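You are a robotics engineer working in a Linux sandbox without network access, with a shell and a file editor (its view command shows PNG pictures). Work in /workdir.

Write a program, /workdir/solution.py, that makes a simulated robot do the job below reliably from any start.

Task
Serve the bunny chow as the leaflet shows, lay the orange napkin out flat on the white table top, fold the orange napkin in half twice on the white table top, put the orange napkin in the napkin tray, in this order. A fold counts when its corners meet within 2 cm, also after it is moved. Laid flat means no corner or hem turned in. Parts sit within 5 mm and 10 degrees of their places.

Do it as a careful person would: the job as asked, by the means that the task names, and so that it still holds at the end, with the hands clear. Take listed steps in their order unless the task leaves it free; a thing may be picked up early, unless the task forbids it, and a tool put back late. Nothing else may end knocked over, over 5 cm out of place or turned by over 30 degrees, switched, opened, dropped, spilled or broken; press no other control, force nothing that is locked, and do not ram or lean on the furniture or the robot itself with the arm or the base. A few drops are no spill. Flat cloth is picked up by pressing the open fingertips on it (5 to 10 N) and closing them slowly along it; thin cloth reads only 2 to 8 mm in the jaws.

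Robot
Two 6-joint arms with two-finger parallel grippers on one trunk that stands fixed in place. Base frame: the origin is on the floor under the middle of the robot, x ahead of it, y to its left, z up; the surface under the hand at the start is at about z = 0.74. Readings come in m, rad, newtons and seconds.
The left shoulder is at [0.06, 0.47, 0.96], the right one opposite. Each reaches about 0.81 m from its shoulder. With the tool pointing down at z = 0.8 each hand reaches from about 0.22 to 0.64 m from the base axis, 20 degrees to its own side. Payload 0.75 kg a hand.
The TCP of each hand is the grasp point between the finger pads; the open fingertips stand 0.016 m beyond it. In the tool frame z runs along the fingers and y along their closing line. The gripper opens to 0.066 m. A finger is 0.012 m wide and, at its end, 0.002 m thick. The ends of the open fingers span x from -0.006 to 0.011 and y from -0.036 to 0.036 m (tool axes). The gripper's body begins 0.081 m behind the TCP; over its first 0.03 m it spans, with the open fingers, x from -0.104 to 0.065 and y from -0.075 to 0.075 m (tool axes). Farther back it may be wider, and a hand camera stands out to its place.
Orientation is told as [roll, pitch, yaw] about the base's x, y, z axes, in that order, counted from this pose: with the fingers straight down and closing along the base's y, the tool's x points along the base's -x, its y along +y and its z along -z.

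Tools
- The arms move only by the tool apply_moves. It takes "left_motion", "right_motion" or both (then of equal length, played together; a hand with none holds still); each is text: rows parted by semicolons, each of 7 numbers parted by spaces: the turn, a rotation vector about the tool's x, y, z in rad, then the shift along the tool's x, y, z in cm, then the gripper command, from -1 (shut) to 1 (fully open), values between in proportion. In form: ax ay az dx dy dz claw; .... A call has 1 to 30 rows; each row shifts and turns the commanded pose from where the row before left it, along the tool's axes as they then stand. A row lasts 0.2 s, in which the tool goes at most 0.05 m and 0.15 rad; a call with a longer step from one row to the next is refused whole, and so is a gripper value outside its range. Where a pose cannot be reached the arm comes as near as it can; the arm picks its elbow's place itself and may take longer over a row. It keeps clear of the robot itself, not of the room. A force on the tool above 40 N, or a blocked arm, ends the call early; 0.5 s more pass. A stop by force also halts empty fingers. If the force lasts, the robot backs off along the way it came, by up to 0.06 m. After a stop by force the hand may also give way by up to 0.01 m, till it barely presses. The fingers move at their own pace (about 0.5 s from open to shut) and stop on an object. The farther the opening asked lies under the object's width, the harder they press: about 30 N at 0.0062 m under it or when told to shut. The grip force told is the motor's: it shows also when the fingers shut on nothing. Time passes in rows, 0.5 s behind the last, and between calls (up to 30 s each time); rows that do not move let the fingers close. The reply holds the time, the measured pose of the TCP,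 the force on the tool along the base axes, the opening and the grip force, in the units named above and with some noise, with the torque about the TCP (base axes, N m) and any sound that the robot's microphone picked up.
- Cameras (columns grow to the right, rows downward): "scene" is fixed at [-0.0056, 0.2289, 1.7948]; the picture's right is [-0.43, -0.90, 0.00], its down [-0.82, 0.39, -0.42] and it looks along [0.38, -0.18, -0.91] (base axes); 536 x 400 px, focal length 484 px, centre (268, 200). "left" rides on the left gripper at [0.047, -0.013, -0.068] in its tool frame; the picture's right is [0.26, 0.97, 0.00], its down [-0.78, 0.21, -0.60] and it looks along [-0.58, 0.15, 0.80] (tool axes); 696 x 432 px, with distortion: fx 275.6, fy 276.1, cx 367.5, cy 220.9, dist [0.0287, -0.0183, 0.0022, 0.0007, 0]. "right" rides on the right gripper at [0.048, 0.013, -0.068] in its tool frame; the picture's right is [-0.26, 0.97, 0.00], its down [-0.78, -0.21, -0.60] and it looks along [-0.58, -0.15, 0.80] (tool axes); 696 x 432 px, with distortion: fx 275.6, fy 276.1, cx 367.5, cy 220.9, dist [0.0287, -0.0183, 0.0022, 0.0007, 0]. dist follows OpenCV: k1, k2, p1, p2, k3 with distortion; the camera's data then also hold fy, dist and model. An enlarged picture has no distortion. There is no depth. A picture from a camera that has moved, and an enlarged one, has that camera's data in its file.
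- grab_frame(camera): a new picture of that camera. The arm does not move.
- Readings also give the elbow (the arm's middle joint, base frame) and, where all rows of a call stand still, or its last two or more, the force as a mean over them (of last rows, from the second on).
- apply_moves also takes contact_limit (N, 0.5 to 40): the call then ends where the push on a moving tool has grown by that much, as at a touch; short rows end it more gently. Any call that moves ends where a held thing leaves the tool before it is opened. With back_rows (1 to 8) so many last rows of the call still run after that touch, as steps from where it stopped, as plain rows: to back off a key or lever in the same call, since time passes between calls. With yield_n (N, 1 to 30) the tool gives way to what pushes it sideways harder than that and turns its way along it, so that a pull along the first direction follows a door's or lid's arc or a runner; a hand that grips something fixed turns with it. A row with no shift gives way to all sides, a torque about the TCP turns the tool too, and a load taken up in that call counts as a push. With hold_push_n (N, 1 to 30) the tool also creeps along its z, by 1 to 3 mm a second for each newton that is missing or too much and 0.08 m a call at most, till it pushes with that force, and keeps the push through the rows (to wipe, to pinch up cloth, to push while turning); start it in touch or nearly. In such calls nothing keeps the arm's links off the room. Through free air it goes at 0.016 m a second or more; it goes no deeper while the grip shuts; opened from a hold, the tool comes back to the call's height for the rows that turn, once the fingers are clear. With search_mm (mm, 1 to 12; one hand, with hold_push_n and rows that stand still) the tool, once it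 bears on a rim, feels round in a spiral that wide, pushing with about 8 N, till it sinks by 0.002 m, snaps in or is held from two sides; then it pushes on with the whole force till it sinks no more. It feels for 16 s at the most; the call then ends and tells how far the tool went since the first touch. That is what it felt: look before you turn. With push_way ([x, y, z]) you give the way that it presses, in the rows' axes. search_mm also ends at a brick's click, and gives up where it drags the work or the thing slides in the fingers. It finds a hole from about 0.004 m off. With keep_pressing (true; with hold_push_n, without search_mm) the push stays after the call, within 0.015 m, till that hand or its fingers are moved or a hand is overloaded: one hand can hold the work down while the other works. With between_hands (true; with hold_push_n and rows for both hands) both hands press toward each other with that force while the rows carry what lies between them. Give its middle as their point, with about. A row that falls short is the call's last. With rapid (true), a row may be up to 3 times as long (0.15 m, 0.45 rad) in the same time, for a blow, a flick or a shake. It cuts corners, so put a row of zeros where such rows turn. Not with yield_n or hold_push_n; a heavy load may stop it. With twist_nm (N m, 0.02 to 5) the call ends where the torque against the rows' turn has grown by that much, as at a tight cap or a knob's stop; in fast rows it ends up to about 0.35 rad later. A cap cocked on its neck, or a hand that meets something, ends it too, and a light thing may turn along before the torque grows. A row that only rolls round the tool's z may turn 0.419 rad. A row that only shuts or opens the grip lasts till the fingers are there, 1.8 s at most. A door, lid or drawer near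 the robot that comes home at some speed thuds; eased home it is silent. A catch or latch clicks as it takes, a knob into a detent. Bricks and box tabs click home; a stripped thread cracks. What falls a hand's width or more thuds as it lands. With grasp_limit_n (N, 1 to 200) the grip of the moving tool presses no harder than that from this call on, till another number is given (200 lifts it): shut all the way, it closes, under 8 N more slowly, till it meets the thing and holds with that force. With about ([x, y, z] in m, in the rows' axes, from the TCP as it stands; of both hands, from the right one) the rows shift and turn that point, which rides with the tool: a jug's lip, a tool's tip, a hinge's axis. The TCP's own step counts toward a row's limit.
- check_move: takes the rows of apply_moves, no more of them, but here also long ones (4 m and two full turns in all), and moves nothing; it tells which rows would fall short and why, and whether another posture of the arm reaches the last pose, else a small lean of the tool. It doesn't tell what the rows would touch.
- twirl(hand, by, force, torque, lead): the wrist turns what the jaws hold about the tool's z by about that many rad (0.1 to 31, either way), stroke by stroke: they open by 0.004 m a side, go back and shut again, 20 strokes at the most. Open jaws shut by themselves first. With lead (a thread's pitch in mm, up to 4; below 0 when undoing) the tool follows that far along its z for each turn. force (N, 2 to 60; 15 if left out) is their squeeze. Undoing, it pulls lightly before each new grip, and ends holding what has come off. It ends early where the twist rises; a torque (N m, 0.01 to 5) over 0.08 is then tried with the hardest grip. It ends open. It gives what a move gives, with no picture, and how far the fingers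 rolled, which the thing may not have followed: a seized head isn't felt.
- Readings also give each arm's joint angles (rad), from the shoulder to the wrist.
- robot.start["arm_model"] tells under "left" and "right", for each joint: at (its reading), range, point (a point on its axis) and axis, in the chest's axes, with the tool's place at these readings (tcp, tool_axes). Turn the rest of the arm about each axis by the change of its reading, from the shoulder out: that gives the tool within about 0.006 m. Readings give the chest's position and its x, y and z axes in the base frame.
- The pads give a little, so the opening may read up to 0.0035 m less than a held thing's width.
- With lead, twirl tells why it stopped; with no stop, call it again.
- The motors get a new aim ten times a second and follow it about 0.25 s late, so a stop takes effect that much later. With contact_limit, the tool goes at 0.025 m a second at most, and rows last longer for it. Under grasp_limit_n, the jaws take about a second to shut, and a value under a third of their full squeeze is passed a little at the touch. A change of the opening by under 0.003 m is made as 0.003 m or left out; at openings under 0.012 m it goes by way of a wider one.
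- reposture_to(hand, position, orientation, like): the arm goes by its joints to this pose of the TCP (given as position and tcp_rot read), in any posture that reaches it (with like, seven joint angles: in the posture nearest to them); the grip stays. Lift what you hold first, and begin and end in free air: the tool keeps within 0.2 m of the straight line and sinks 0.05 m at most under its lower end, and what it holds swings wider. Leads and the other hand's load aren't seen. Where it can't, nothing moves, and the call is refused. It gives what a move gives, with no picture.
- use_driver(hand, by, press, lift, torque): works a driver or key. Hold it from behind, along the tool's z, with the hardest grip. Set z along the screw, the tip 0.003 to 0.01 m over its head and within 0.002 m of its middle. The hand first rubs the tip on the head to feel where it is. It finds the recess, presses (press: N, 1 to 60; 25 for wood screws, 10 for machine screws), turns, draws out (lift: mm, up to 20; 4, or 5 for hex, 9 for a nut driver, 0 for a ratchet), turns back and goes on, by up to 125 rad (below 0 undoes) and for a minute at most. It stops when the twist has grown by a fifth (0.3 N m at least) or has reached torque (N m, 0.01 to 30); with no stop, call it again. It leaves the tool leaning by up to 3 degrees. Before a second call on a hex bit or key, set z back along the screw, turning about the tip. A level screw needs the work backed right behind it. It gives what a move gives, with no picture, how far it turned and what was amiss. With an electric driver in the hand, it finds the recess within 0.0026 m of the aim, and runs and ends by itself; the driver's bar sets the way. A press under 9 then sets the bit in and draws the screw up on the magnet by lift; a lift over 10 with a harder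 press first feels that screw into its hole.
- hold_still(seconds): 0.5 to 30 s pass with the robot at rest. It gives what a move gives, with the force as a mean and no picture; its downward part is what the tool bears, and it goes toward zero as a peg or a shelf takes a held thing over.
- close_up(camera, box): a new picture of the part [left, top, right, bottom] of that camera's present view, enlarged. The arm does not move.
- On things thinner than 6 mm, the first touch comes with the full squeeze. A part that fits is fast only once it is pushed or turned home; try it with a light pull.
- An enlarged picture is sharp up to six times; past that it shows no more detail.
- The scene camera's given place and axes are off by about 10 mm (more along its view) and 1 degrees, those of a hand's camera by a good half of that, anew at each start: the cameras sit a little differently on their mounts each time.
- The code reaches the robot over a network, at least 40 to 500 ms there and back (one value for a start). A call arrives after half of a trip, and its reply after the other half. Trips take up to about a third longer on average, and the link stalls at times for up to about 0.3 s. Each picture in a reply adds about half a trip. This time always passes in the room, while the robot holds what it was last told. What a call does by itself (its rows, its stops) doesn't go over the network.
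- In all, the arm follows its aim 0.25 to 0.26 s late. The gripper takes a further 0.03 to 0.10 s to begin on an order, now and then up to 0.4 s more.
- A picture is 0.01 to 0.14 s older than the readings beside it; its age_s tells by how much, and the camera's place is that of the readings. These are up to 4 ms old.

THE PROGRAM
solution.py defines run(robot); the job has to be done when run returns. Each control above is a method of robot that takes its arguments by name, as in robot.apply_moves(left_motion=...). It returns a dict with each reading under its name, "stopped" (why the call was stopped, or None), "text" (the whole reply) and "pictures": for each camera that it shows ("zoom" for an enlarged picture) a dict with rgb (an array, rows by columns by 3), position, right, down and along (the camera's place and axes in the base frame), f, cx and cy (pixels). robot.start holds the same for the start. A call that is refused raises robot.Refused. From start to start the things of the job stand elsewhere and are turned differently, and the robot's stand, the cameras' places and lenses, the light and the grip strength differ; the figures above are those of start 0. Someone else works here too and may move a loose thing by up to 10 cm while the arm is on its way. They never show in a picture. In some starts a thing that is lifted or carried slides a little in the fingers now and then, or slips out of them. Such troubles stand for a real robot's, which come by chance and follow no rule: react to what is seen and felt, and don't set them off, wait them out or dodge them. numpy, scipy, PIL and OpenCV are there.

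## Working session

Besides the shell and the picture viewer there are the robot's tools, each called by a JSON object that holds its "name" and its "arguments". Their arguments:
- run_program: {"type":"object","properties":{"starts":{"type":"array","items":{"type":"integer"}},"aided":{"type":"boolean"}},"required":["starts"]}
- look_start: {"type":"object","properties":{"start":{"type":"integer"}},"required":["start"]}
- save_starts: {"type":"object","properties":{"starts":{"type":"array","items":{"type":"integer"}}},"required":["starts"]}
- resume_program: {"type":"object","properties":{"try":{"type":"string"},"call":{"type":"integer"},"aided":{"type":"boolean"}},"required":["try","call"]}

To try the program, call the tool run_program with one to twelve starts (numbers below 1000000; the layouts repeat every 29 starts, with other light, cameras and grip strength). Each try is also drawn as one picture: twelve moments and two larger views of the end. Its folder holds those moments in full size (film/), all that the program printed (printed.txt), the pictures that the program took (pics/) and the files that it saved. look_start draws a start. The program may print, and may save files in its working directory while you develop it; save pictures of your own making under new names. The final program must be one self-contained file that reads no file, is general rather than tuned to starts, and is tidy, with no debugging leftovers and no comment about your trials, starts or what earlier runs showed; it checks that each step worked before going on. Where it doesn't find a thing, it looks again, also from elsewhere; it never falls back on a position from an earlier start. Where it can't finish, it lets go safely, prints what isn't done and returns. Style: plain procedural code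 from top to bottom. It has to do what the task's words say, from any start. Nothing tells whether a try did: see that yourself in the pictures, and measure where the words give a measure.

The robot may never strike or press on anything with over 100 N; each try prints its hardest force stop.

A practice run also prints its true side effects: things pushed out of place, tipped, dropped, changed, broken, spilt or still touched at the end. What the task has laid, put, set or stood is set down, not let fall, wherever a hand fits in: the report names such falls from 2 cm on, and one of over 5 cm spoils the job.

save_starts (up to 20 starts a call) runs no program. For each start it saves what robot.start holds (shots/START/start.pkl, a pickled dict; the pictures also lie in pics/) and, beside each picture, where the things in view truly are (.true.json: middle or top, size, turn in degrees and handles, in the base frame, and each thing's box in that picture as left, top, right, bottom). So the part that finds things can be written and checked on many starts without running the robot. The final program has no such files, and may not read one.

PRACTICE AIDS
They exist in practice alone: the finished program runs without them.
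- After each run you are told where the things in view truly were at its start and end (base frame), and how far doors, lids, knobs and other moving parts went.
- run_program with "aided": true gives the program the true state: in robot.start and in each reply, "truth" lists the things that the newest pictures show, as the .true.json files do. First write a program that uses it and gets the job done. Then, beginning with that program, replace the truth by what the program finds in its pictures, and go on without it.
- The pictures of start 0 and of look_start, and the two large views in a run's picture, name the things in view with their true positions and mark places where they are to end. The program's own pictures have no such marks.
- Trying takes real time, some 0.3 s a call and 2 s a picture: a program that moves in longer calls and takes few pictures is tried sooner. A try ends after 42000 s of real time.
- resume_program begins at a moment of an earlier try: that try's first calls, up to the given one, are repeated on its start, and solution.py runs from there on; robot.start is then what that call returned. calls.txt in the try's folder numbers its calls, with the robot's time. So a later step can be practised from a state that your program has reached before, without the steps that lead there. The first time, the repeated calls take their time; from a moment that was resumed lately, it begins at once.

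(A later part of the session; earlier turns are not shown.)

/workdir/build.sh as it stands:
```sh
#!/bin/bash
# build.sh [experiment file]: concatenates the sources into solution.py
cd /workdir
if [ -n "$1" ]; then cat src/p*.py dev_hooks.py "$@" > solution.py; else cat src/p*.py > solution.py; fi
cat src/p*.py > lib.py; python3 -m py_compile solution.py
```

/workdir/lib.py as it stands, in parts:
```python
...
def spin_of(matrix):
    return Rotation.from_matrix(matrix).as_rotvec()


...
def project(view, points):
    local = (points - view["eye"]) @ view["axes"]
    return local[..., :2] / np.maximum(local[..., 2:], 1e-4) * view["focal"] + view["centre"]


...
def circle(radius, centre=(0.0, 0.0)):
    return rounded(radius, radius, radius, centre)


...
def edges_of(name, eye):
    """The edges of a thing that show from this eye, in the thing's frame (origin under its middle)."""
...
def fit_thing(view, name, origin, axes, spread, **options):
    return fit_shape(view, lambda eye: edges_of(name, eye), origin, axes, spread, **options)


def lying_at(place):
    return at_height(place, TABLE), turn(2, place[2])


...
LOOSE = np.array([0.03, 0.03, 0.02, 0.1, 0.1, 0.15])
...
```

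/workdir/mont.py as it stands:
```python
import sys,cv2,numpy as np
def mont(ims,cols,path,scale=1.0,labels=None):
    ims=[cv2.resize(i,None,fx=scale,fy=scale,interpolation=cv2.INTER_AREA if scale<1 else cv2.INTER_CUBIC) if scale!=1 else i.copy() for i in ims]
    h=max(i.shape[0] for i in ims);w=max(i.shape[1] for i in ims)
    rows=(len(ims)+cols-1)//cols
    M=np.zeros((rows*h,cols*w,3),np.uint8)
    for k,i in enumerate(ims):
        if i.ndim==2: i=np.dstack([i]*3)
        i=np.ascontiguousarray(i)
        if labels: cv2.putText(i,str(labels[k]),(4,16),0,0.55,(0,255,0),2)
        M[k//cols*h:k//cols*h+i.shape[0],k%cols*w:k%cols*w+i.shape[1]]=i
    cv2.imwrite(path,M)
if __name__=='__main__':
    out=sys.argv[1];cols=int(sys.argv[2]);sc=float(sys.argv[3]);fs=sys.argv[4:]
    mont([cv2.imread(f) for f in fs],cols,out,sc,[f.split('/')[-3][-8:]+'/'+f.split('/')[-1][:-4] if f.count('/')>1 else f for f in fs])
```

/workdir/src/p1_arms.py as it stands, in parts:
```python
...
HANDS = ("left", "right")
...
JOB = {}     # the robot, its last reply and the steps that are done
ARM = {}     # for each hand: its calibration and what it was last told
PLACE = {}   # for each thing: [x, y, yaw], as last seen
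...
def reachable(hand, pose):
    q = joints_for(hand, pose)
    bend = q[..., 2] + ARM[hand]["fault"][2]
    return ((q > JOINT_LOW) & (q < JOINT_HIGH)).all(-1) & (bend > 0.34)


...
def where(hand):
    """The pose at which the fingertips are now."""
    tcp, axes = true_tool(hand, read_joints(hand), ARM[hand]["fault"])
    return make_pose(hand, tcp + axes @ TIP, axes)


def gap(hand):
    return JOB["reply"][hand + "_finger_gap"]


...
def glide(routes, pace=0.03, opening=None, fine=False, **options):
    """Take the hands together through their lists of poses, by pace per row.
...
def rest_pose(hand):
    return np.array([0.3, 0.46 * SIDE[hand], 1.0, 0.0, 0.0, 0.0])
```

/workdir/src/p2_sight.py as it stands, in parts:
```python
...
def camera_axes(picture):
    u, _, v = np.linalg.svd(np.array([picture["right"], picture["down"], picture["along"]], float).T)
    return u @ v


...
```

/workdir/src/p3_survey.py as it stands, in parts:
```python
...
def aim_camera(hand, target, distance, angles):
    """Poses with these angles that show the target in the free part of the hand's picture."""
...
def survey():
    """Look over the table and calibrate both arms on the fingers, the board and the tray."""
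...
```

```bash
cd /workdir && ls runs/009_start15; head -40 runs/009_start15/calls.txt | cut -c1-160; cat runs/009_start15/printed.txt; python3 - <<'E'
import json,numpy as np
for s in range(29):
    T=json.load(open(f'shots/{s}/pics/000_scene.true.json'))['things']
    d={t['name']:t for t in T}
    n=d.get('orange napkin');
    g=lambda k:(d[k]['centre'][:2],d[k].get('yaw')) if k in d else None
    print(s,n and n['centre'][:2],n and np.array(n['own_corners']).round(3).tolist(),'tray',g('napkin tray'),'board',g('serving board'))
E
```

```text
calls.txt
film
film.png
log.pkl
pics
printed.txt
solution.py
1 2.5 s apply_moves
2 2.7 s grab_frame
3 3.0 s grab_frame
4 4.9 s apply_moves
5 5.1 s grab_frame
6 5.5 s grab_frame
7 7.4 s apply_moves
8 7.6 s grab_frame
9 8.0 s grab_frame
10 13.4 s apply_moves
11 13.6 s grab_frame
12 14.1 s grab_frame
13 20.6 s apply_moves
14 20.8 s grab_frame
15 21.3 s grab_frame
16 24.0 s apply_moves
17 24.2 s grab_frame
18 24.7 s grab_frame
19 29.4 s apply_moves
20 29.6 s grab_frame
21 30.0 s grab_frame
22 33.2 s apply_moves
23 33.4 s grab_frame
24 35.8 s apply_moves
25 36.0 s grab_frame
26 43.3 s apply_moves
27 46.7 s apply_moves
28 46.9 s grab_frame
29 49.3 s apply_moves
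30 49.5 s grab_frame
31 55.4 s apply_moves
32 55.6 s grab_frame
board [ 0.242 -0.172  1.6  ] 0.6492040157318115
tray [0.346 0.528 1.2  ] 0.747972846031189
[0.5 0.3 0.2 0.7]
[2.3 2.7 1.3 4.6 1.8 3.1 1.8 2.7 2.4 7.2 2.6 2.1 3.  2.8]
[1.6 2.7 1.3 5.3 1.8 7.3 1.8 5.5 2.4 6.6 2.6 3.3 3.  2.8 3.7 1.8 2. ]
board [ 0.251  -0.1304] 265.5596520663842 [0.242, -0.133, 0.748] -95.0
tray [0.3534 0.5143] 71.57627700149281 [0.355, 0.514, 0.754] -108.0
left [ 0.8 -1.3  0.8  0.  -1.6  0.6] [ -0.2   0.4 -10.1   0.5   0.7  -8.1] [ 0.4 -0.1  0.1]
right [-0.9 -0.4 -0.1  2.8 -2.2  2.4] [  0.2  -0.4  -0.4  16.4   8.  -19.2] [-0.4 -0.5 -0.1]
real 37.15136790275574
0 [0.471, 0.186] [[0.447, 0.205, 0.741], [0.422, 0.133, 0.749], [0.506, 0.051, 0.741], [0.531, 0.258, 0.743]] tray ([0.389, 0.428], -78.0) board ([0.292, -0.208], -93.0)
1 [0.475, 0.188] [[0.447, 0.202, 0.74], [0.418, 0.111, 0.76], [0.496, 0.051, 0.741], [0.566, 0.292, 0.741]] tray ([0.38, 0.401], -88.0) board ([0.341, -0.168], -96.0)
2 [0.443, 0.174] [[0.427, 0.206, 0.741], [0.385, 0.115, 0.762], [0.442, 0.046, 0.741], [0.521, 0.225, 0.744]] tray ([0.346, 0.463], -79.0) board ([0.314, -0.221], 91.0)
3 [0.373, 0.183] [[0.348, 0.197, 0.741], [0.331, 0.107, 0.746], [0.41, 0.06, 0.743], [0.429, 0.27, 0.741]] tray ([0.365, 0.44], -117.0) board ([0.263, -0.196], -91.0)
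4 [0.464, 0.106] [[0.443, 0.14, 0.74], [0.389, 0.057, 0.761], [0.429, -0.034, 0.742], [0.568, 0.156, 0.741]] tray ([0.449, 0.347], -73.0) board ([0.306, -0.225], -90.0)
5 [0.461, 0.053] [[0.442, 0.082, 0.74], [0.4, 0.023, 0.754], [0.485, -0.08, 0.741], [0.515, 0.132, 0.743]] tray ([0.428, 0.373], -123.0) board ([0.329, -0.271], -88.0)
6 [0.559, 0.23] [[0.536, 0.255, 0.74], [0.564, 0.155, 0.746], [0.599, 0.095, 0.741], [0.62, 0.304, 0.741]] tray None board ([0.414, -0.07], 92.0)
7 [0.385, 0.293] [[0.371, 0.318, 0.741], [0.307, 0.247, 0.74], [0.361, 0.182, 0.741], [0.507, 0.354, 0.741]] tray ([0.343, 0.558], -71.0) board ([0.313, -0.077], -88.0)
8 [0.455, 0.181] [[0.439, 0.205, 0.74], [0.402, 0.144, 0.758], [0.46, 0.046, 0.741], [0.534, 0.232, 0.742]] tray ([0.357, 0.433], -79.0) board ([0.293, -0.067], -87.0)
9 [0.353, 0.073] [[0.319, 0.087, 0.741], [0.363, -0.029, 0.757], [0.4, -0.047, 0.741], [0.4, 0.174, 0.741]] tray ([0.358, 0.328], -99.0) board ([0.245, -0.292], -82.0)
10 [0.47, 0.251] [[0.455, 0.267, 0.741], [0.415, 0.215, 0.755], [0.449, 0.127, 0.741], [0.553, 0.3, 0.74]] tray None board ([0.356, -0.125], -90.0)
11 [0.429, 0.175] [[0.419, 0.213, 0.741], [0.424, 0.091, 0.744], [0.427, 0.04, 0.741], [0.511, 0.244, 0.744]] tray ([0.355, 0.346], -91.0) board ([0.331, -0.171], -87.0)
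12 [0.511, 0.106] [[0.489, 0.116, 0.74], [0.452, 0.057, 0.756], [0.509, -0.024, 0.741], [0.598, 0.18, 0.744]] tray ([0.466, 0.298], -106.0) board ([0.354, -0.242], -80.0)
13 [0.392, 0.056] [[0.351, 0.074, 0.74], [0.337, 0.007, 0.755], [0.47, -0.067, 0.741], [0.454, 0.163, 0.743]] tray ([0.331, 0.303], -92.0) board ([0.319, -0.219], -88.0)
14 [0.487, 0.172] [[0.466, 0.178, 0.74], [0.434, 0.091, 0.757], [0.5, 0.05, 0.741], [0.572, 0.255, 0.741]] tray None board ([0.342, -0.11], -89.0)
15 [0.367, 0.181] [[0.347, 0.209, 0.74], [0.293, 0.14, 0.757], [0.372, 0.046, 0.741], [0.456, 0.261, 0.741]] tray ([0.355, 0.514], -108.0) board ([0.242, -0.133], -95.0)
16 [0.424, 0.262] [[0.404, 0.289, 0.741], [0.349, 0.258, 0.758], [0.358, 0.135, 0.741], [0.538, 0.26, 0.741]] tray ([0.321, 0.474], -82.0) board ([0.306, -0.004], -95.0)
17 [0.511, 0.235] [[0.482, 0.253, 0.741], [0.525, 0.139, 0.752], [0.536, 0.112, 0.741], [0.575, 0.315, 0.741]] tray ([0.432, 0.474], -102.0) board ([0.361, -0.017], 90.0)
18 [0.399, 0.205] [[0.387, 0.225, 0.741], [0.353, 0.15, 0.753], [0.387, 0.083, 0.744], [0.484, 0.277, 0.741]] tray ([0.313, 0.453], -93.0) board ([0.306, -0.125], -90.0)
19 [0.45, 0.182] [[0.433, 0.206, 0.74], [0.396, 0.166, 0.756], [0.453, 0.049, 0.741], [0.541, 0.247, 0.742]] tray None board ([0.352, -0.203], -100.0)
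20 [0.448, 0.127] [[0.415, 0.139, 0.74], [0.391, 0.061, 0.769], [0.494, 0.002, 0.754], [0.508, 0.198, 0.742]] tray ([0.461, 0.447], -60.0) board ([0.346, -0.206], -93.0)
21 [0.377, 0.126] [[0.34, 0.133, 0.741], [0.32, 0.076, 0.758], [0.402, -0.016, 0.741], [0.445, 0.22, 0.741]] tray ([0.424, 0.349], -119.0) board ([0.332, -0.269], -71.0)
22 [0.421, 0.041] [[0.404, 0.067, 0.74], [0.37, 0.008, 0.746], [0.425, -0.1, 0.746], [0.503, 0.092, 0.741]] tray ([0.304, 0.348], -91.0) board ([0.325, -0.299], -81.0)
23 [0.445, 0.194] [[0.427, 0.22, 0.741], [0.451, 0.106, 0.748], [0.458, 0.061, 0.741], [0.512, 0.27, 0.744]] tray ([0.443, 0.449], -110.0) board ([0.319, -0.168], -90.0)
24 [0.45, 0.039] [[0.435, 0.068, 0.74], [0.382, -0.013, 0.743], [0.426, -0.08, 0.741], [0.55, 0.125, 0.741]] tray ([0.371, 0.346], -53.0) board ([0.301, -0.174], -85.0)
25 [0.383, 0.151] [[0.359, 0.17, 0.74], [0.339, 0.112, 0.751], [0.432, 0.032, 0.741], [0.43, 0.231, 0.741]] tray ([0.403, 0.452], -67.0) board ([0.289, -0.176], -89.0)
26 [0.384, 0.179] [[0.356, 0.202, 0.741], [0.325, 0.152, 0.766], [0.407, 0.047, 0.742], [0.441, 0.266, 0.748]] tray ([0.311, 0.446], -88.0) board ([0.307, -0.17], -96.0)
27 [0.408, 0.132] [[0.385, 0.148, 0.74], [0.348, 0.087, 0.767], [0.454, 0.004, 0.741], [0.475, 0.211, 0.741]] tray ([0.362, 0.382], -80.0) board ([0.277, -0.242], -4.0)
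28 [0.323, 0.099] [[0.299, 0.117, 0.74], [0.271, 0.044, 0.749], [0.338, -0.029, 0.741], [0.404, 0.162, 0.741]] tray None board ([0.245, -0.225], -81.0)
```

```bash
cd /workdir && cat > dev_hooks.py <<'E'


# ---- development hooks
import pickle as _pk, time as _time, copy as _copy, os as _os
np.set_printoptions(precision=4, suppress=True, linewidth=170)
_LOG = []
_DEV = dict(calls=0, n=0, truth={})
_mv = make_view
def make_view(hand, picture):
    v = _mv(hand, picture)
    _LOG.append(dict(hand=hand, picture=picture, reply={k: x for k, x in JOB['reply'].items() if k != 'pictures'}, arm=_copy.deepcopy(ARM), place=_copy.deepcopy(PLACE), tag=JOB.get('tag'), truth=_copy.deepcopy(_DEV['truth']), call=_DEV['calls']))
    v['n'] = len(_LOG) - 1
    return v
class _Proxy:
    def __init__(s, r):
        s.r = r; s.start = r.start; s.Refused = r.Refused; s.note(r.start)
    def note(s, reply):
        for t in reply.get('truth', []): _DEV['truth'][t['name']] = t
    def __getattr__(s, k):
        f = getattr(s.r, k)
        def g(**a):
            r = f(**a); _DEV['calls'] += 1; s.note(r)
            if k == 'apply_moves' and (r['stopped'] or any(' hand' in q for q in r)): print('   [%d] stop:' % _DEV['calls'], r['stopped'], [(q, r[q]) for q in r if ' hand' in q])
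            return r
        return g
_begin = begin
def begin(robot):
    _begin(_Proxy(robot))
def truth(name):
    for k, t in _DEV['truth'].items():
        if name in k and 'centre' in t: return t
def checkpoint(tag):
    print('checkpoint', tag, 'call', _DEV['calls'], 'time', JOB['reply']['time'])
    _pk.dump(dict(arm=ARM, place=PLACE, dev=_DEV, job={k: v for k, v in JOB.items() if k != 'robot'}), open('ck_%s.pkl' % tag, 'wb'))
def restore(robot, run, tag):
    d = _pk.load(open('/workdir/runs/%s/ck_%s.pkl' % (run, tag), 'rb'))
    ARM.update(d['arm']); PLACE.update(d['place']); JOB.update(d['job']); _DEV.update(d['dev']); JOB['robot'] = _Proxy(robot)
def dump():
    _pk.dump(dict(log=_LOG, arm=ARM, place=PLACE, start=JOB['robot'].start, job={k: v for k, v in JOB.items() if k not in ('robot', 'reply')}), open('log.pkl', 'wb'))
def st(tag='', hands=HANDS):
    r = JOB['reply']
    print(tag, 't', r['time'], *['%s %s F%s gap %.4f g%.0f' % (h[0], where(h).round(4), r[h + '_wrist_force'], gap(h), r[h + '_grasp_force']) for h in hands])
def snap(name, cam='scene', at=None, rad=0.3):
    r = JOB['robot']
    if cam == 'scene' and at is not None:
        if 'scene' not in _DEV: _DEV['scene'] = {k: v for k, v in r.grab_frame(camera='scene')['pictures']['scene'].items() if k != 'rgb'}
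        p = _DEV['scene']; l = (np.asarray(at) - p['position']) @ camera_axes(p); u, v = l[:2] / l[2] * p['f'] + [p['cx'], p['cy']]; s = rad * p['f'] / l[2]
        p = r.close_up(camera='scene', box=[int(max(0, u - s * 1.34)), int(max(0, v - s)), int(min(536, u + s * 1.34)), int(min(400, v + s))])['pictures']['zoom']
    elif cam == 'scene': p = r.grab_frame(camera=cam)['pictures'][cam]
    else: p = r.grab_frame(camera=cam)['pictures'][cam]; make_view(cam, p)
    _DEV['n'] += 1
    cv2.imwrite('x%02d_%s.png' % (_DEV['n'], name), p['rgb'][..., ::-1])
def nap(tag=''):
    n = truth('orange napkin'); C = np.array(n['own_corners'])
    print(tag, 'nap', n['own_corners'], n['lies_open'], n['top_z'], np.round([np.linalg.norm(C[a] - C[(a + 1) % 4]) for a in range(4)], 3), {k: v for k, v in n.items() if k not in ('own_corners', 'lies_open', 'top_z', 'box', 'name', 'corners', 'centre')}); return C
E
cat > e2.py <<'E'
def run(robot):
    t=_time.time();begin(robot)
    try:
        views=survey()
        for n in('board','tray'): print(n,PLACE[n][:2],np.degrees(PLACE[n][2]),truth(n)['centre'],truth(n)['yaw'])
        for h in HANDS: f=ARM[h]['fault'];print(h,np.degrees(f[:6]).round(1),(f[6:12]*1e3).round(1),np.degrees(f[12:]).round(1))
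        c=np.array(truth('orange napkin')['centre'])
        for k,ang in enumerate(([0,0.2,-0.5],[0,0.0,-1.5],[0,0,0.7],[0,-.1,-2.5])):
            p=aim_camera('left',c,0.26,np.array([ang]))[0]
            print(p,reachable('left',p))
            if reachable('left',p):
                glide({'left':p});snap('n%d'%k,'left')
        glide({'left':rest_pose('left')});snap('scene',at=c)
        nap()
        checkpoint('survey')
        print('real',_time.time()-t)
    finally: dump()
E
./build.sh e2.py
```

```text
(no output)
```

{"name": "run_program", "arguments": {"starts": [0,4,13], "aided": true}}

```text
start 0: the program ran to its end; ended at 82 s after 44 calls; force stops 0; side effects: none; picture: runs/010_start0/film.png
truly, at the start (base frame, m): serving board middle [0.292, -0.208, 0.748], turned -93.0 degrees; curry-filled loaf middle [0.448, -0.098, 0.77], turned 59.0 degrees; bread plug middle [0.383, 0.008, 0.752], turned -14.0 degrees; sambal spoon middle [0.485, -0.198, 0.746], turned -155.0 degrees; carrot sambal dish middle [0.55, -0.083, 0.756], turned 143.0 degrees; chutney dish middle [0.382, -0.402, 0.756], turned -6.0 degrees; raita dish middle [0.277, -0.375, 0.756], turned -136.0 degrees; orange napkin middle [0.471, 0.186, 0.759], its own corners [[0.447, 0.205, 0.741], [0.422, 0.133, 0.749], [0.506, 0.051, 0.741], [0.531, 0.258, 0.743]], 28% lying open; tray top [0.389, 0.428, 0.745], turned -78.0 degrees; napkin tray middle [0.389, 0.428, 0.754], turned -78.0 degrees; leaflet middle [0.715, -0.168, 0.873], turned -92.0 degrees
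truly, at the end (base frame, m): serving board middle [0.292, -0.208, 0.748], turned -93.0 degrees; curry-filled loaf middle [0.448, -0.098, 0.77], turned 59.0 degrees; bread plug middle [0.383, 0.008, 0.752], turned -14.0 degrees; sambal spoon middle [0.485, -0.198, 0.746], turned -155.0 degrees; carrot sambal dish middle [0.55, -0.083, 0.756], turned 143.0 degrees; chutney dish middle [0.382, -0.402, 0.756], turned -6.0 degrees; raita dish middle [0.277, -0.375, 0.756], turned -136.0 degrees; orange napkin middle [0.471, 0.186, 0.759], its own corners [[0.447, 0.205, 0.741], [0.422, 0.133, 0.749], [0.506, 0.051, 0.741], [0.531, 0.258, 0.743]], 28% lying open; white table top top [0.506, 0.04, 0.74], turned -90.0 degrees; tray top [0.389, 0.428, 0.745], turned -78.0 degrees; napkin tray middle [0.389, 0.428, 0.754], turned -78.0 degrees
board [ 0.286 -0.224  1.6  ] 0.8661312460899353
tray [0.386 0.4   0.2  ] 0.8549583554267883
[0.6 0.5 0.3 0.7 2.8 2.8]
[2.2 2.6 2.  1.  4.9 4.2 3.  3.9 1.6 3.7 1.4 6.8 1.  3.4 3.4 0.8]
[1.2 2.6 2.1 1.  7.8 6.9 3.  5.7 1.6 6.5 1.4 3.9 1.  7.6 3.4 0.8 5.9 5.5 5.9]
board [ 0.2943 -0.2038] 267.9229924634365 [0.292, -0.208, 0.748] -93.0
tray [0.3767 0.4322] 13.001299154711546 [0.389, 0.428, 0.754] -78.0
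left [ 0.2 -0.2  0.2  2.5  2.5  0.6] [ 0.9  0.2 -7.4 -6.1  4.9  8.4] [0.  0.6 0.1]
right [ 0.1  0.1 -0.3  1.2 -1.4  5.1] [-0.9 -0.2  0.1 -0.4 -3.   1. ] [-0.8 -0.2  0.2]
[ 0.4815  0.1709  0.9366  0.      0.2    -0.5   ] True
[ 0.4615  0.2046  0.9363  0.      0.     -1.5   ] True
[0.4616 0.1674 0.9363 0.     0.     0.7   ] True
[ 0.4956  0.2146  0.9335  0.     -0.1    -2.5   ] True
 nap [[0.447, 0.205, 0.741], [0.422, 0.133, 0.749], [0.506, 0.051, 0.741], [0.531, 0.258, 0.743]] 0.28 0.805 [0.077 0.118 0.209 0.099] {}
checkpoint survey call 44 time 80.9
real 71.76056671142578

start 4: the program ran to its end; ended at 74 s after 42 calls; force stops 0; side effects: none; picture: runs/010_start4/film.png
truly, at the start (base frame, m): serving board middle [0.306, -0.225, 0.748], turned -90.0 degrees; curry-filled loaf middle [0.489, -0.283, 0.77], turned -157.0 degrees; bread plug middle [0.54, -0.162, 0.752], turned 11.0 degrees; sambal spoon middle [0.498, -0.047, 0.746], turned 32.0 degrees; carrot sambal dish middle [0.386, -0.446, 0.756], turned -2.0 degrees; chutney dish middle [0.38, -0.026, 0.756], turned 93.0 degrees; raita dish middle [0.306, -0.435, 0.756], turned -119.0 degrees; orange napkin middle [0.464, 0.106, 0.757], its own corners [[0.443, 0.14, 0.74], [0.389, 0.057, 0.761], [0.429, -0.034, 0.742], [0.568, 0.156, 0.741]], 36% lying open; white table top top [0.506, -0.01, 0.74], turned -90.0 degrees; tray top [0.449, 0.347, 0.745], turned -73.0 degrees; leaflet middle [0.716, -0.152, 0.873], turned -88.0 degrees; napkin tray middle [0.449, 0.347, 0.754], turned -73.0 degrees
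truly, at the end (base frame, m): serving board middle [0.306, -0.225, 0.748], turned -90.0 degrees; curry-filled loaf middle [0.489, -0.283, 0.77], turned -157.0 degrees; bread plug middle [0.54, -0.162, 0.752], turned 11.0 degrees; sambal spoon middle [0.498, -0.047, 0.746], turned 32.0 degrees; carrot sambal dish middle [0.386, -0.446, 0.756], turned -2.0 degrees; chutney dish middle [0.38, -0.026, 0.756], turned 93.0 degrees; raita dish middle [0.306, -0.435, 0.756], turned -119.0 degrees; orange napkin middle [0.464, 0.106, 0.757], its own corners [[0.443, 0.14, 0.74], [0.389, 0.057, 0.761], [0.429, -0.034, 0.742], [0.568, 0.156, 0.741]], 36% lying open; white table top top [0.506, -0.01, 0.74], turned -90.0 degrees; tray top [0.449, 0.347, 0.745], turned -73.0 degrees; napkin tray middle [0.449, 0.347, 0.754], turned -73.0 degrees
board [ 0.294 -0.208  1.6  ] 0.9026245474815369
tray [0.43 0.32 0.3 ] 0.8130996823310852
[0.8 0.2 0.2 0.4 2.9 2.3]
[1.6 2.1 1.3 0.8 4.7 5.  2.7 1.7 4.  2.  4.1 1.4 5.4 1.6 2.9]
[ 1.9  2.1  1.3  0.8  8.1 10.5  2.7  1.7  3.   2.   2.7  1.4  7.4  1.6  2.9  2.8  6.8  4.6]
board [ 0.3073 -0.2238] 269.81137829660076 [0.306, -0.225, 0.748] -90.0
tray [0.4401 0.3453] 17.093857345353843 [0.449, 0.347, 0.754] -73.0
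left [-1.3 -1.4  0.6  4.2 -0.1 -4.5] [ -2.1  -4.5 -12.5   2.2   3.9  -1.9] [-1.1 -0.3 -0.2]
right [ 0.6 -0.   0.2 -2.5  0.2  1. ] [ 2.1  4.5  0.4  6.5 -1.3 -1.1] [-0.2 -0.6  0.1]
[ 0.4724  0.0869  0.9224  0.      0.2    -0.5   ] False
[ 0.4501  0.1217  0.9224  0.      0.     -1.5   ] True
[0.4595 0.0855 0.9224 0.     0.     0.7   ] True
[ 0.4829  0.136   0.9199  0.     -0.1    -2.5   ] True
 nap [[0.443, 0.14, 0.74], [0.389, 0.057, 0.761], [0.429, -0.034, 0.742], [0.568, 0.156, 0.741]] 0.36 0.8 [0.101 0.101 0.235 0.126] {}
checkpoint survey call 42 time 73.6
real 67.2838807106018

start 13: the program ran to its end; ended at 79 s after 42 calls; force stops 0; side effects: none; picture: runs/010_start13/film.png
truly, at the start (base frame, m): serving board middle [0.319, -0.219, 0.748], turned -88.0 degrees; curry-filled loaf middle [0.512, -0.316, 0.77], turned -111.0 degrees; bread plug middle [0.318, -0.527, 0.752], turned -5.0 degrees; sambal spoon middle [0.523, -0.102, 0.746], turned -70.0 degrees; carrot sambal dish middle [0.562, -0.445, 0.756], turned 80.0 degrees; chutney dish middle [0.366, -0.397, 0.756], turned -163.0 degrees; raita dish middle [0.291, -0.387, 0.756], turned 123.0 degrees; orange napkin middle [0.392, 0.056, 0.756], its own corners [[0.351, 0.074, 0.74], [0.337, 0.007, 0.755], [0.47, -0.067, 0.741], [0.454, 0.163, 0.743]], 35% lying open; white table top top [0.506, -0.01, 0.74], turned -90.0 degrees; tray top [0.331, 0.303, 0.745], turned -92.0 degrees; napkin tray middle [0.331, 0.303, 0.754], turned -92.0 degrees; leaflet middle [0.692, -0.094, 0.873], turned -95.0 degrees
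truly, at the end (base frame, m): serving board middle [0.319, -0.219, 0.748], turned -88.0 degrees; curry-filled loaf middle [0.512, -0.316, 0.77], turned -111.0 degrees; bread plug middle [0.318, -0.527, 0.752], turned -5.0 degrees; sambal spoon middle [0.523, -0.102, 0.746], turned -70.0 degrees; carrot sambal dish middle [0.562, -0.445, 0.756], turned 80.0 degrees; chutney dish middle [0.366, -0.397, 0.756], turned -163.0 degrees; raita dish middle [0.291, -0.387, 0.756], turned 123.0 degrees; orange napkin middle [0.392, 0.056, 0.756], its own corners [[0.351, 0.074, 0.74], [0.337, 0.007, 0.755], [0.47, -0.067, 0.741], [0.454, 0.163, 0.743]], 35% lying open; white table top top [0.506, -0.01, 0.74], turned -90.0 degrees; tray top [0.331, 0.303, 0.745], turned -92.0 degrees; napkin tray middle [0.331, 0.303, 0.754], turned -92.0 degrees
board [ 0.318 -0.22   1.6  ] 0.918715238571167
tray [0.33  0.268 1.5  ] 0.8448794484138489
[0.6 0.1 0.4 0.5 0.5]
[2.1 2.5 1.1 0.9 3.9 1.8 4.2 2.5 3.5 2.8 8.9 2.6 2.1 3.9 2.2]
[ 2.1  2.5  1.1  0.9 11.3  1.8  6.1  2.5  3.9  2.8 13.8  2.6  2.   3.9  2.2  4.2  5.8 10. ]
board [ 0.3173 -0.2147] 272.1952279460989 [0.319, -0.219, 0.748] -88.0
tray [0.3176 0.3034] 87.62750552139919 [0.331, 0.303, 0.754] -92.0
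left [ 0.3 -1.9  1.6  2.3  2.6 -2.3] [ -0.3  -5.2 -11.3   5.2  -0.5   3.6] [ 0.6  0.3 -0.4]
right [-0.3 -0.  -0.   0.8  0.8  2.4] [ 0.3  5.2  1.2 -4.6 -3.8  3.6] [-0.1 -0.6 -0.1]
[ 0.4127  0.0435  0.9268  0.      0.2    -0.5   ] False
[ 0.3902  0.0661  0.9282  0.      0.     -1.5   ] True
[0.3849 0.0486 0.9282 0.     0.     0.7   ] True
[ 0.4133  0.0732  0.9264  0.     -0.1    -2.5   ] True
 nap [[0.351, 0.074, 0.74], [0.337, 0.007, 0.755], [0.47, -0.067, 0.741], [0.454, 0.163, 0.743]] 0.35 0.8 [0.07  0.153 0.231 0.136] {}
checkpoint survey call 42 time 78.8
real 70.32686305046082
```

```bash
cd /workdir && python3 mont.py v/a.png 3 0.8 runs/010_start0/x0[1-5]*.png runs/010_start4/x0[1-4]*.png runs/010_start13/x0[1-3]*.png
```

```text
(no output)
```

View /workdir/v/a.png

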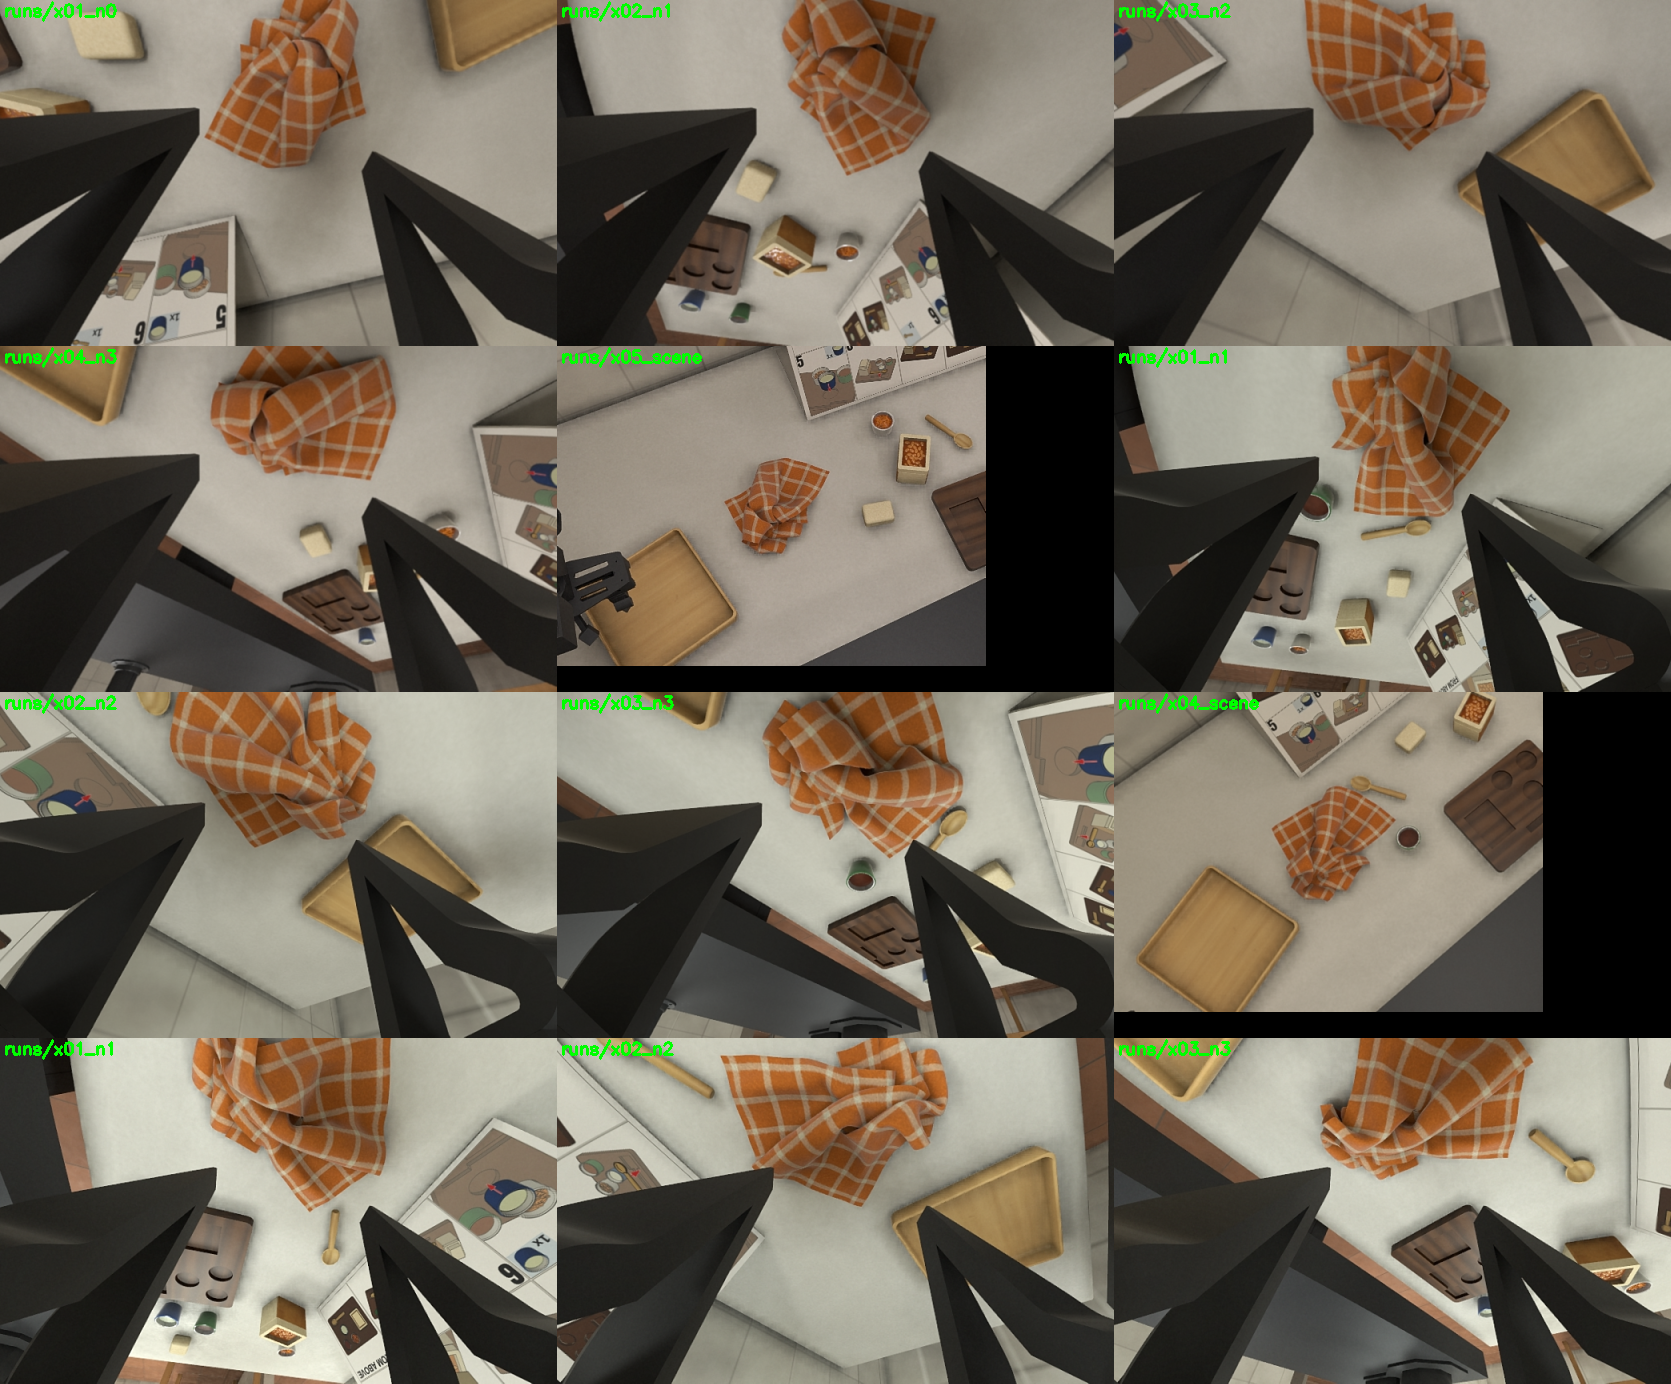

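```bash
cd /workdir && cat > off.py <<'E'
# offline helpers
import pickle, copy, cv2, numpy as np
from lib import *
import lib
from mont import mont
np.set_printoptions(precision=4, suppress=True, linewidth=170)
def load(run):
    d=pickle.load(open(f'/workdir/runs/{run}/log.pkl','rb'))
    ARM.clear();ARM.update(d['arm']);PLACE.clear();PLACE.update(d['place']);JOB.update(d.get('job',{}))
    return d
def view_of(e):
    JOB['reply']=e['reply'];v=make_view(e['hand'],e['picture']);v['truth']=e.get('truth');v['tag']=e.get('tag');return v
def draw(view,pts,col=(0,255,0),im=None,s=1):
    im=cv2.resize(view['rgb'][...,::-1],None,fx=s,fy=s,interpolation=cv2.INTER_CUBIC) if im is None else im
    for p in project(view,pts):
        if np.abs(p).max()<3000: cv2.circle(im,(int((p[0]+.5)*s*16-8),int((p[1]+.5)*s*16-8)),10,col,-1,cv2.LINE_AA,4)
    return im
def crop(im,view,pts,s,m=15):
    p=project(view,pts);a=np.maximum(p.min(0)-m,0)*s;b=(p.max(0)+m)*s
    return im[int(a[1]):int(b[1]),int(a[0]):int(b[0])]
E
cat > t1.py <<'E'
from off import *
ims=[]
for run in ('010_start0','010_start13'):
  d=load(run)
  V=[view_of(e) for e in d['log']]
  for i,v in enumerate(V):
    if v['hand']!='left':continue
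    o,a=lying_at(PLACE['tray'])
    f=fit_thing(v,'tray',o,a,LOOSE,reaches=(16,10,6,3,2,2))
    print(i,f['met'],round(f['share'],2),f['origin']-o,spin_of(a.T@f['axes']))
    if f['met']>60:
        e=edges_of('tray',f['axes'].T@(v['eye']-f['origin']));P=f['origin']+e[:,:3]@f['axes'].T
        ims.append(crop(draw(v,P,s=2),v,P,2))
mont(ims[:9],3,'v/a.png')
E
python3 t1.py
```

```text
0 140 1.0 [-0.0025 -0.0027  0.0084] [ 0.0074 -0.0011 -0.0025]
2 107 1.0 [ 0.0036 -0.0034  0.0067] [0.0049 0.0116 0.0007]
4 54 1.0 [ 0.0051 -0.0005  0.0066] [ 0.007  -0.0156  0.0004]
7 100 1.0 [0.0032 0.0045 0.0023] [-0.0038  0.0019 -0.0037]
9 121 0.9 [-0.0025  0.0009 -0.0031] [ 0.0199 -0.008   0.0127]
11 128 0.96 [-0.0039 -0.0005  0.0003] [-0.006   0.0105  0.0015]
13 136 0.94 [ 0.0041 -0.007   0.0016] [-0.0104  0.0096 -0.0015]
16 0 0.0 [0. 0. 0.] [0. 0. 0.]
17 0 0.0 [0. 0. 0.] [0. 0. 0.]
18 0 0.0 [0. 0. 0.] [0. 0. 0.]
19 41 1.0 [ 0.0118  0.0019 -0.0069] [ 0.0104  0.0195 -0.    ]
20 0 0.0 [0. 0. 0.] [0. 0. 0.]
21 90 0.93 [ 0.0065 -0.0082  0.0051] [-0.0078  0.008  -0.0032]
22 36 0.92 [-0.002  -0.0023 -0.0089] [ 0.0041 -0.0191 -0.0112]
0 138 1.0 [-0.0062 -0.0059  0.0081] [0.0039 0.0357 0.0013]
2 83 1.0 [ 0.0004 -0.006   0.0099] [ 0.0034  0.0311 -0.0019]
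4 20 1.0 [0.002  0.0018 0.0002] [-0.0001 -0.0001  0.0004]
7 103 1.0 [0.0009 0.0055 0.0026] [0.0065 0.0098 0.0006]
9 110 0.84 [-0.0021  0.0013 -0.0015] [-0.0202  0.0052  0.0032]
11 122 0.98 [ 0.0093 -0.0101  0.0044] [ 0.0023  0.0163 -0.0071]
13 114 1.0 [0.0006 0.0003 0.0011] [-0.0097  0.0093 -0.001 ]
16 0 0.0 [0. 0. 0.] [0. 0. 0.]
17 0 0.0 [0. 0. 0.] [0. 0. 0.]
18 0 0.0 [0. 0. 0.] [0. 0. 0.]
19 0 0.0 [0. 0. 0.] [0. 0. 0.]
20 109 0.95 [ 0.0118 -0.0108  0.0037] [-0.0078  0.0265 -0.0019]
21 31 0.94 [-0.0002  0.003  -0.0047] [ 0.0018  0.0072 -0.005 ]
```

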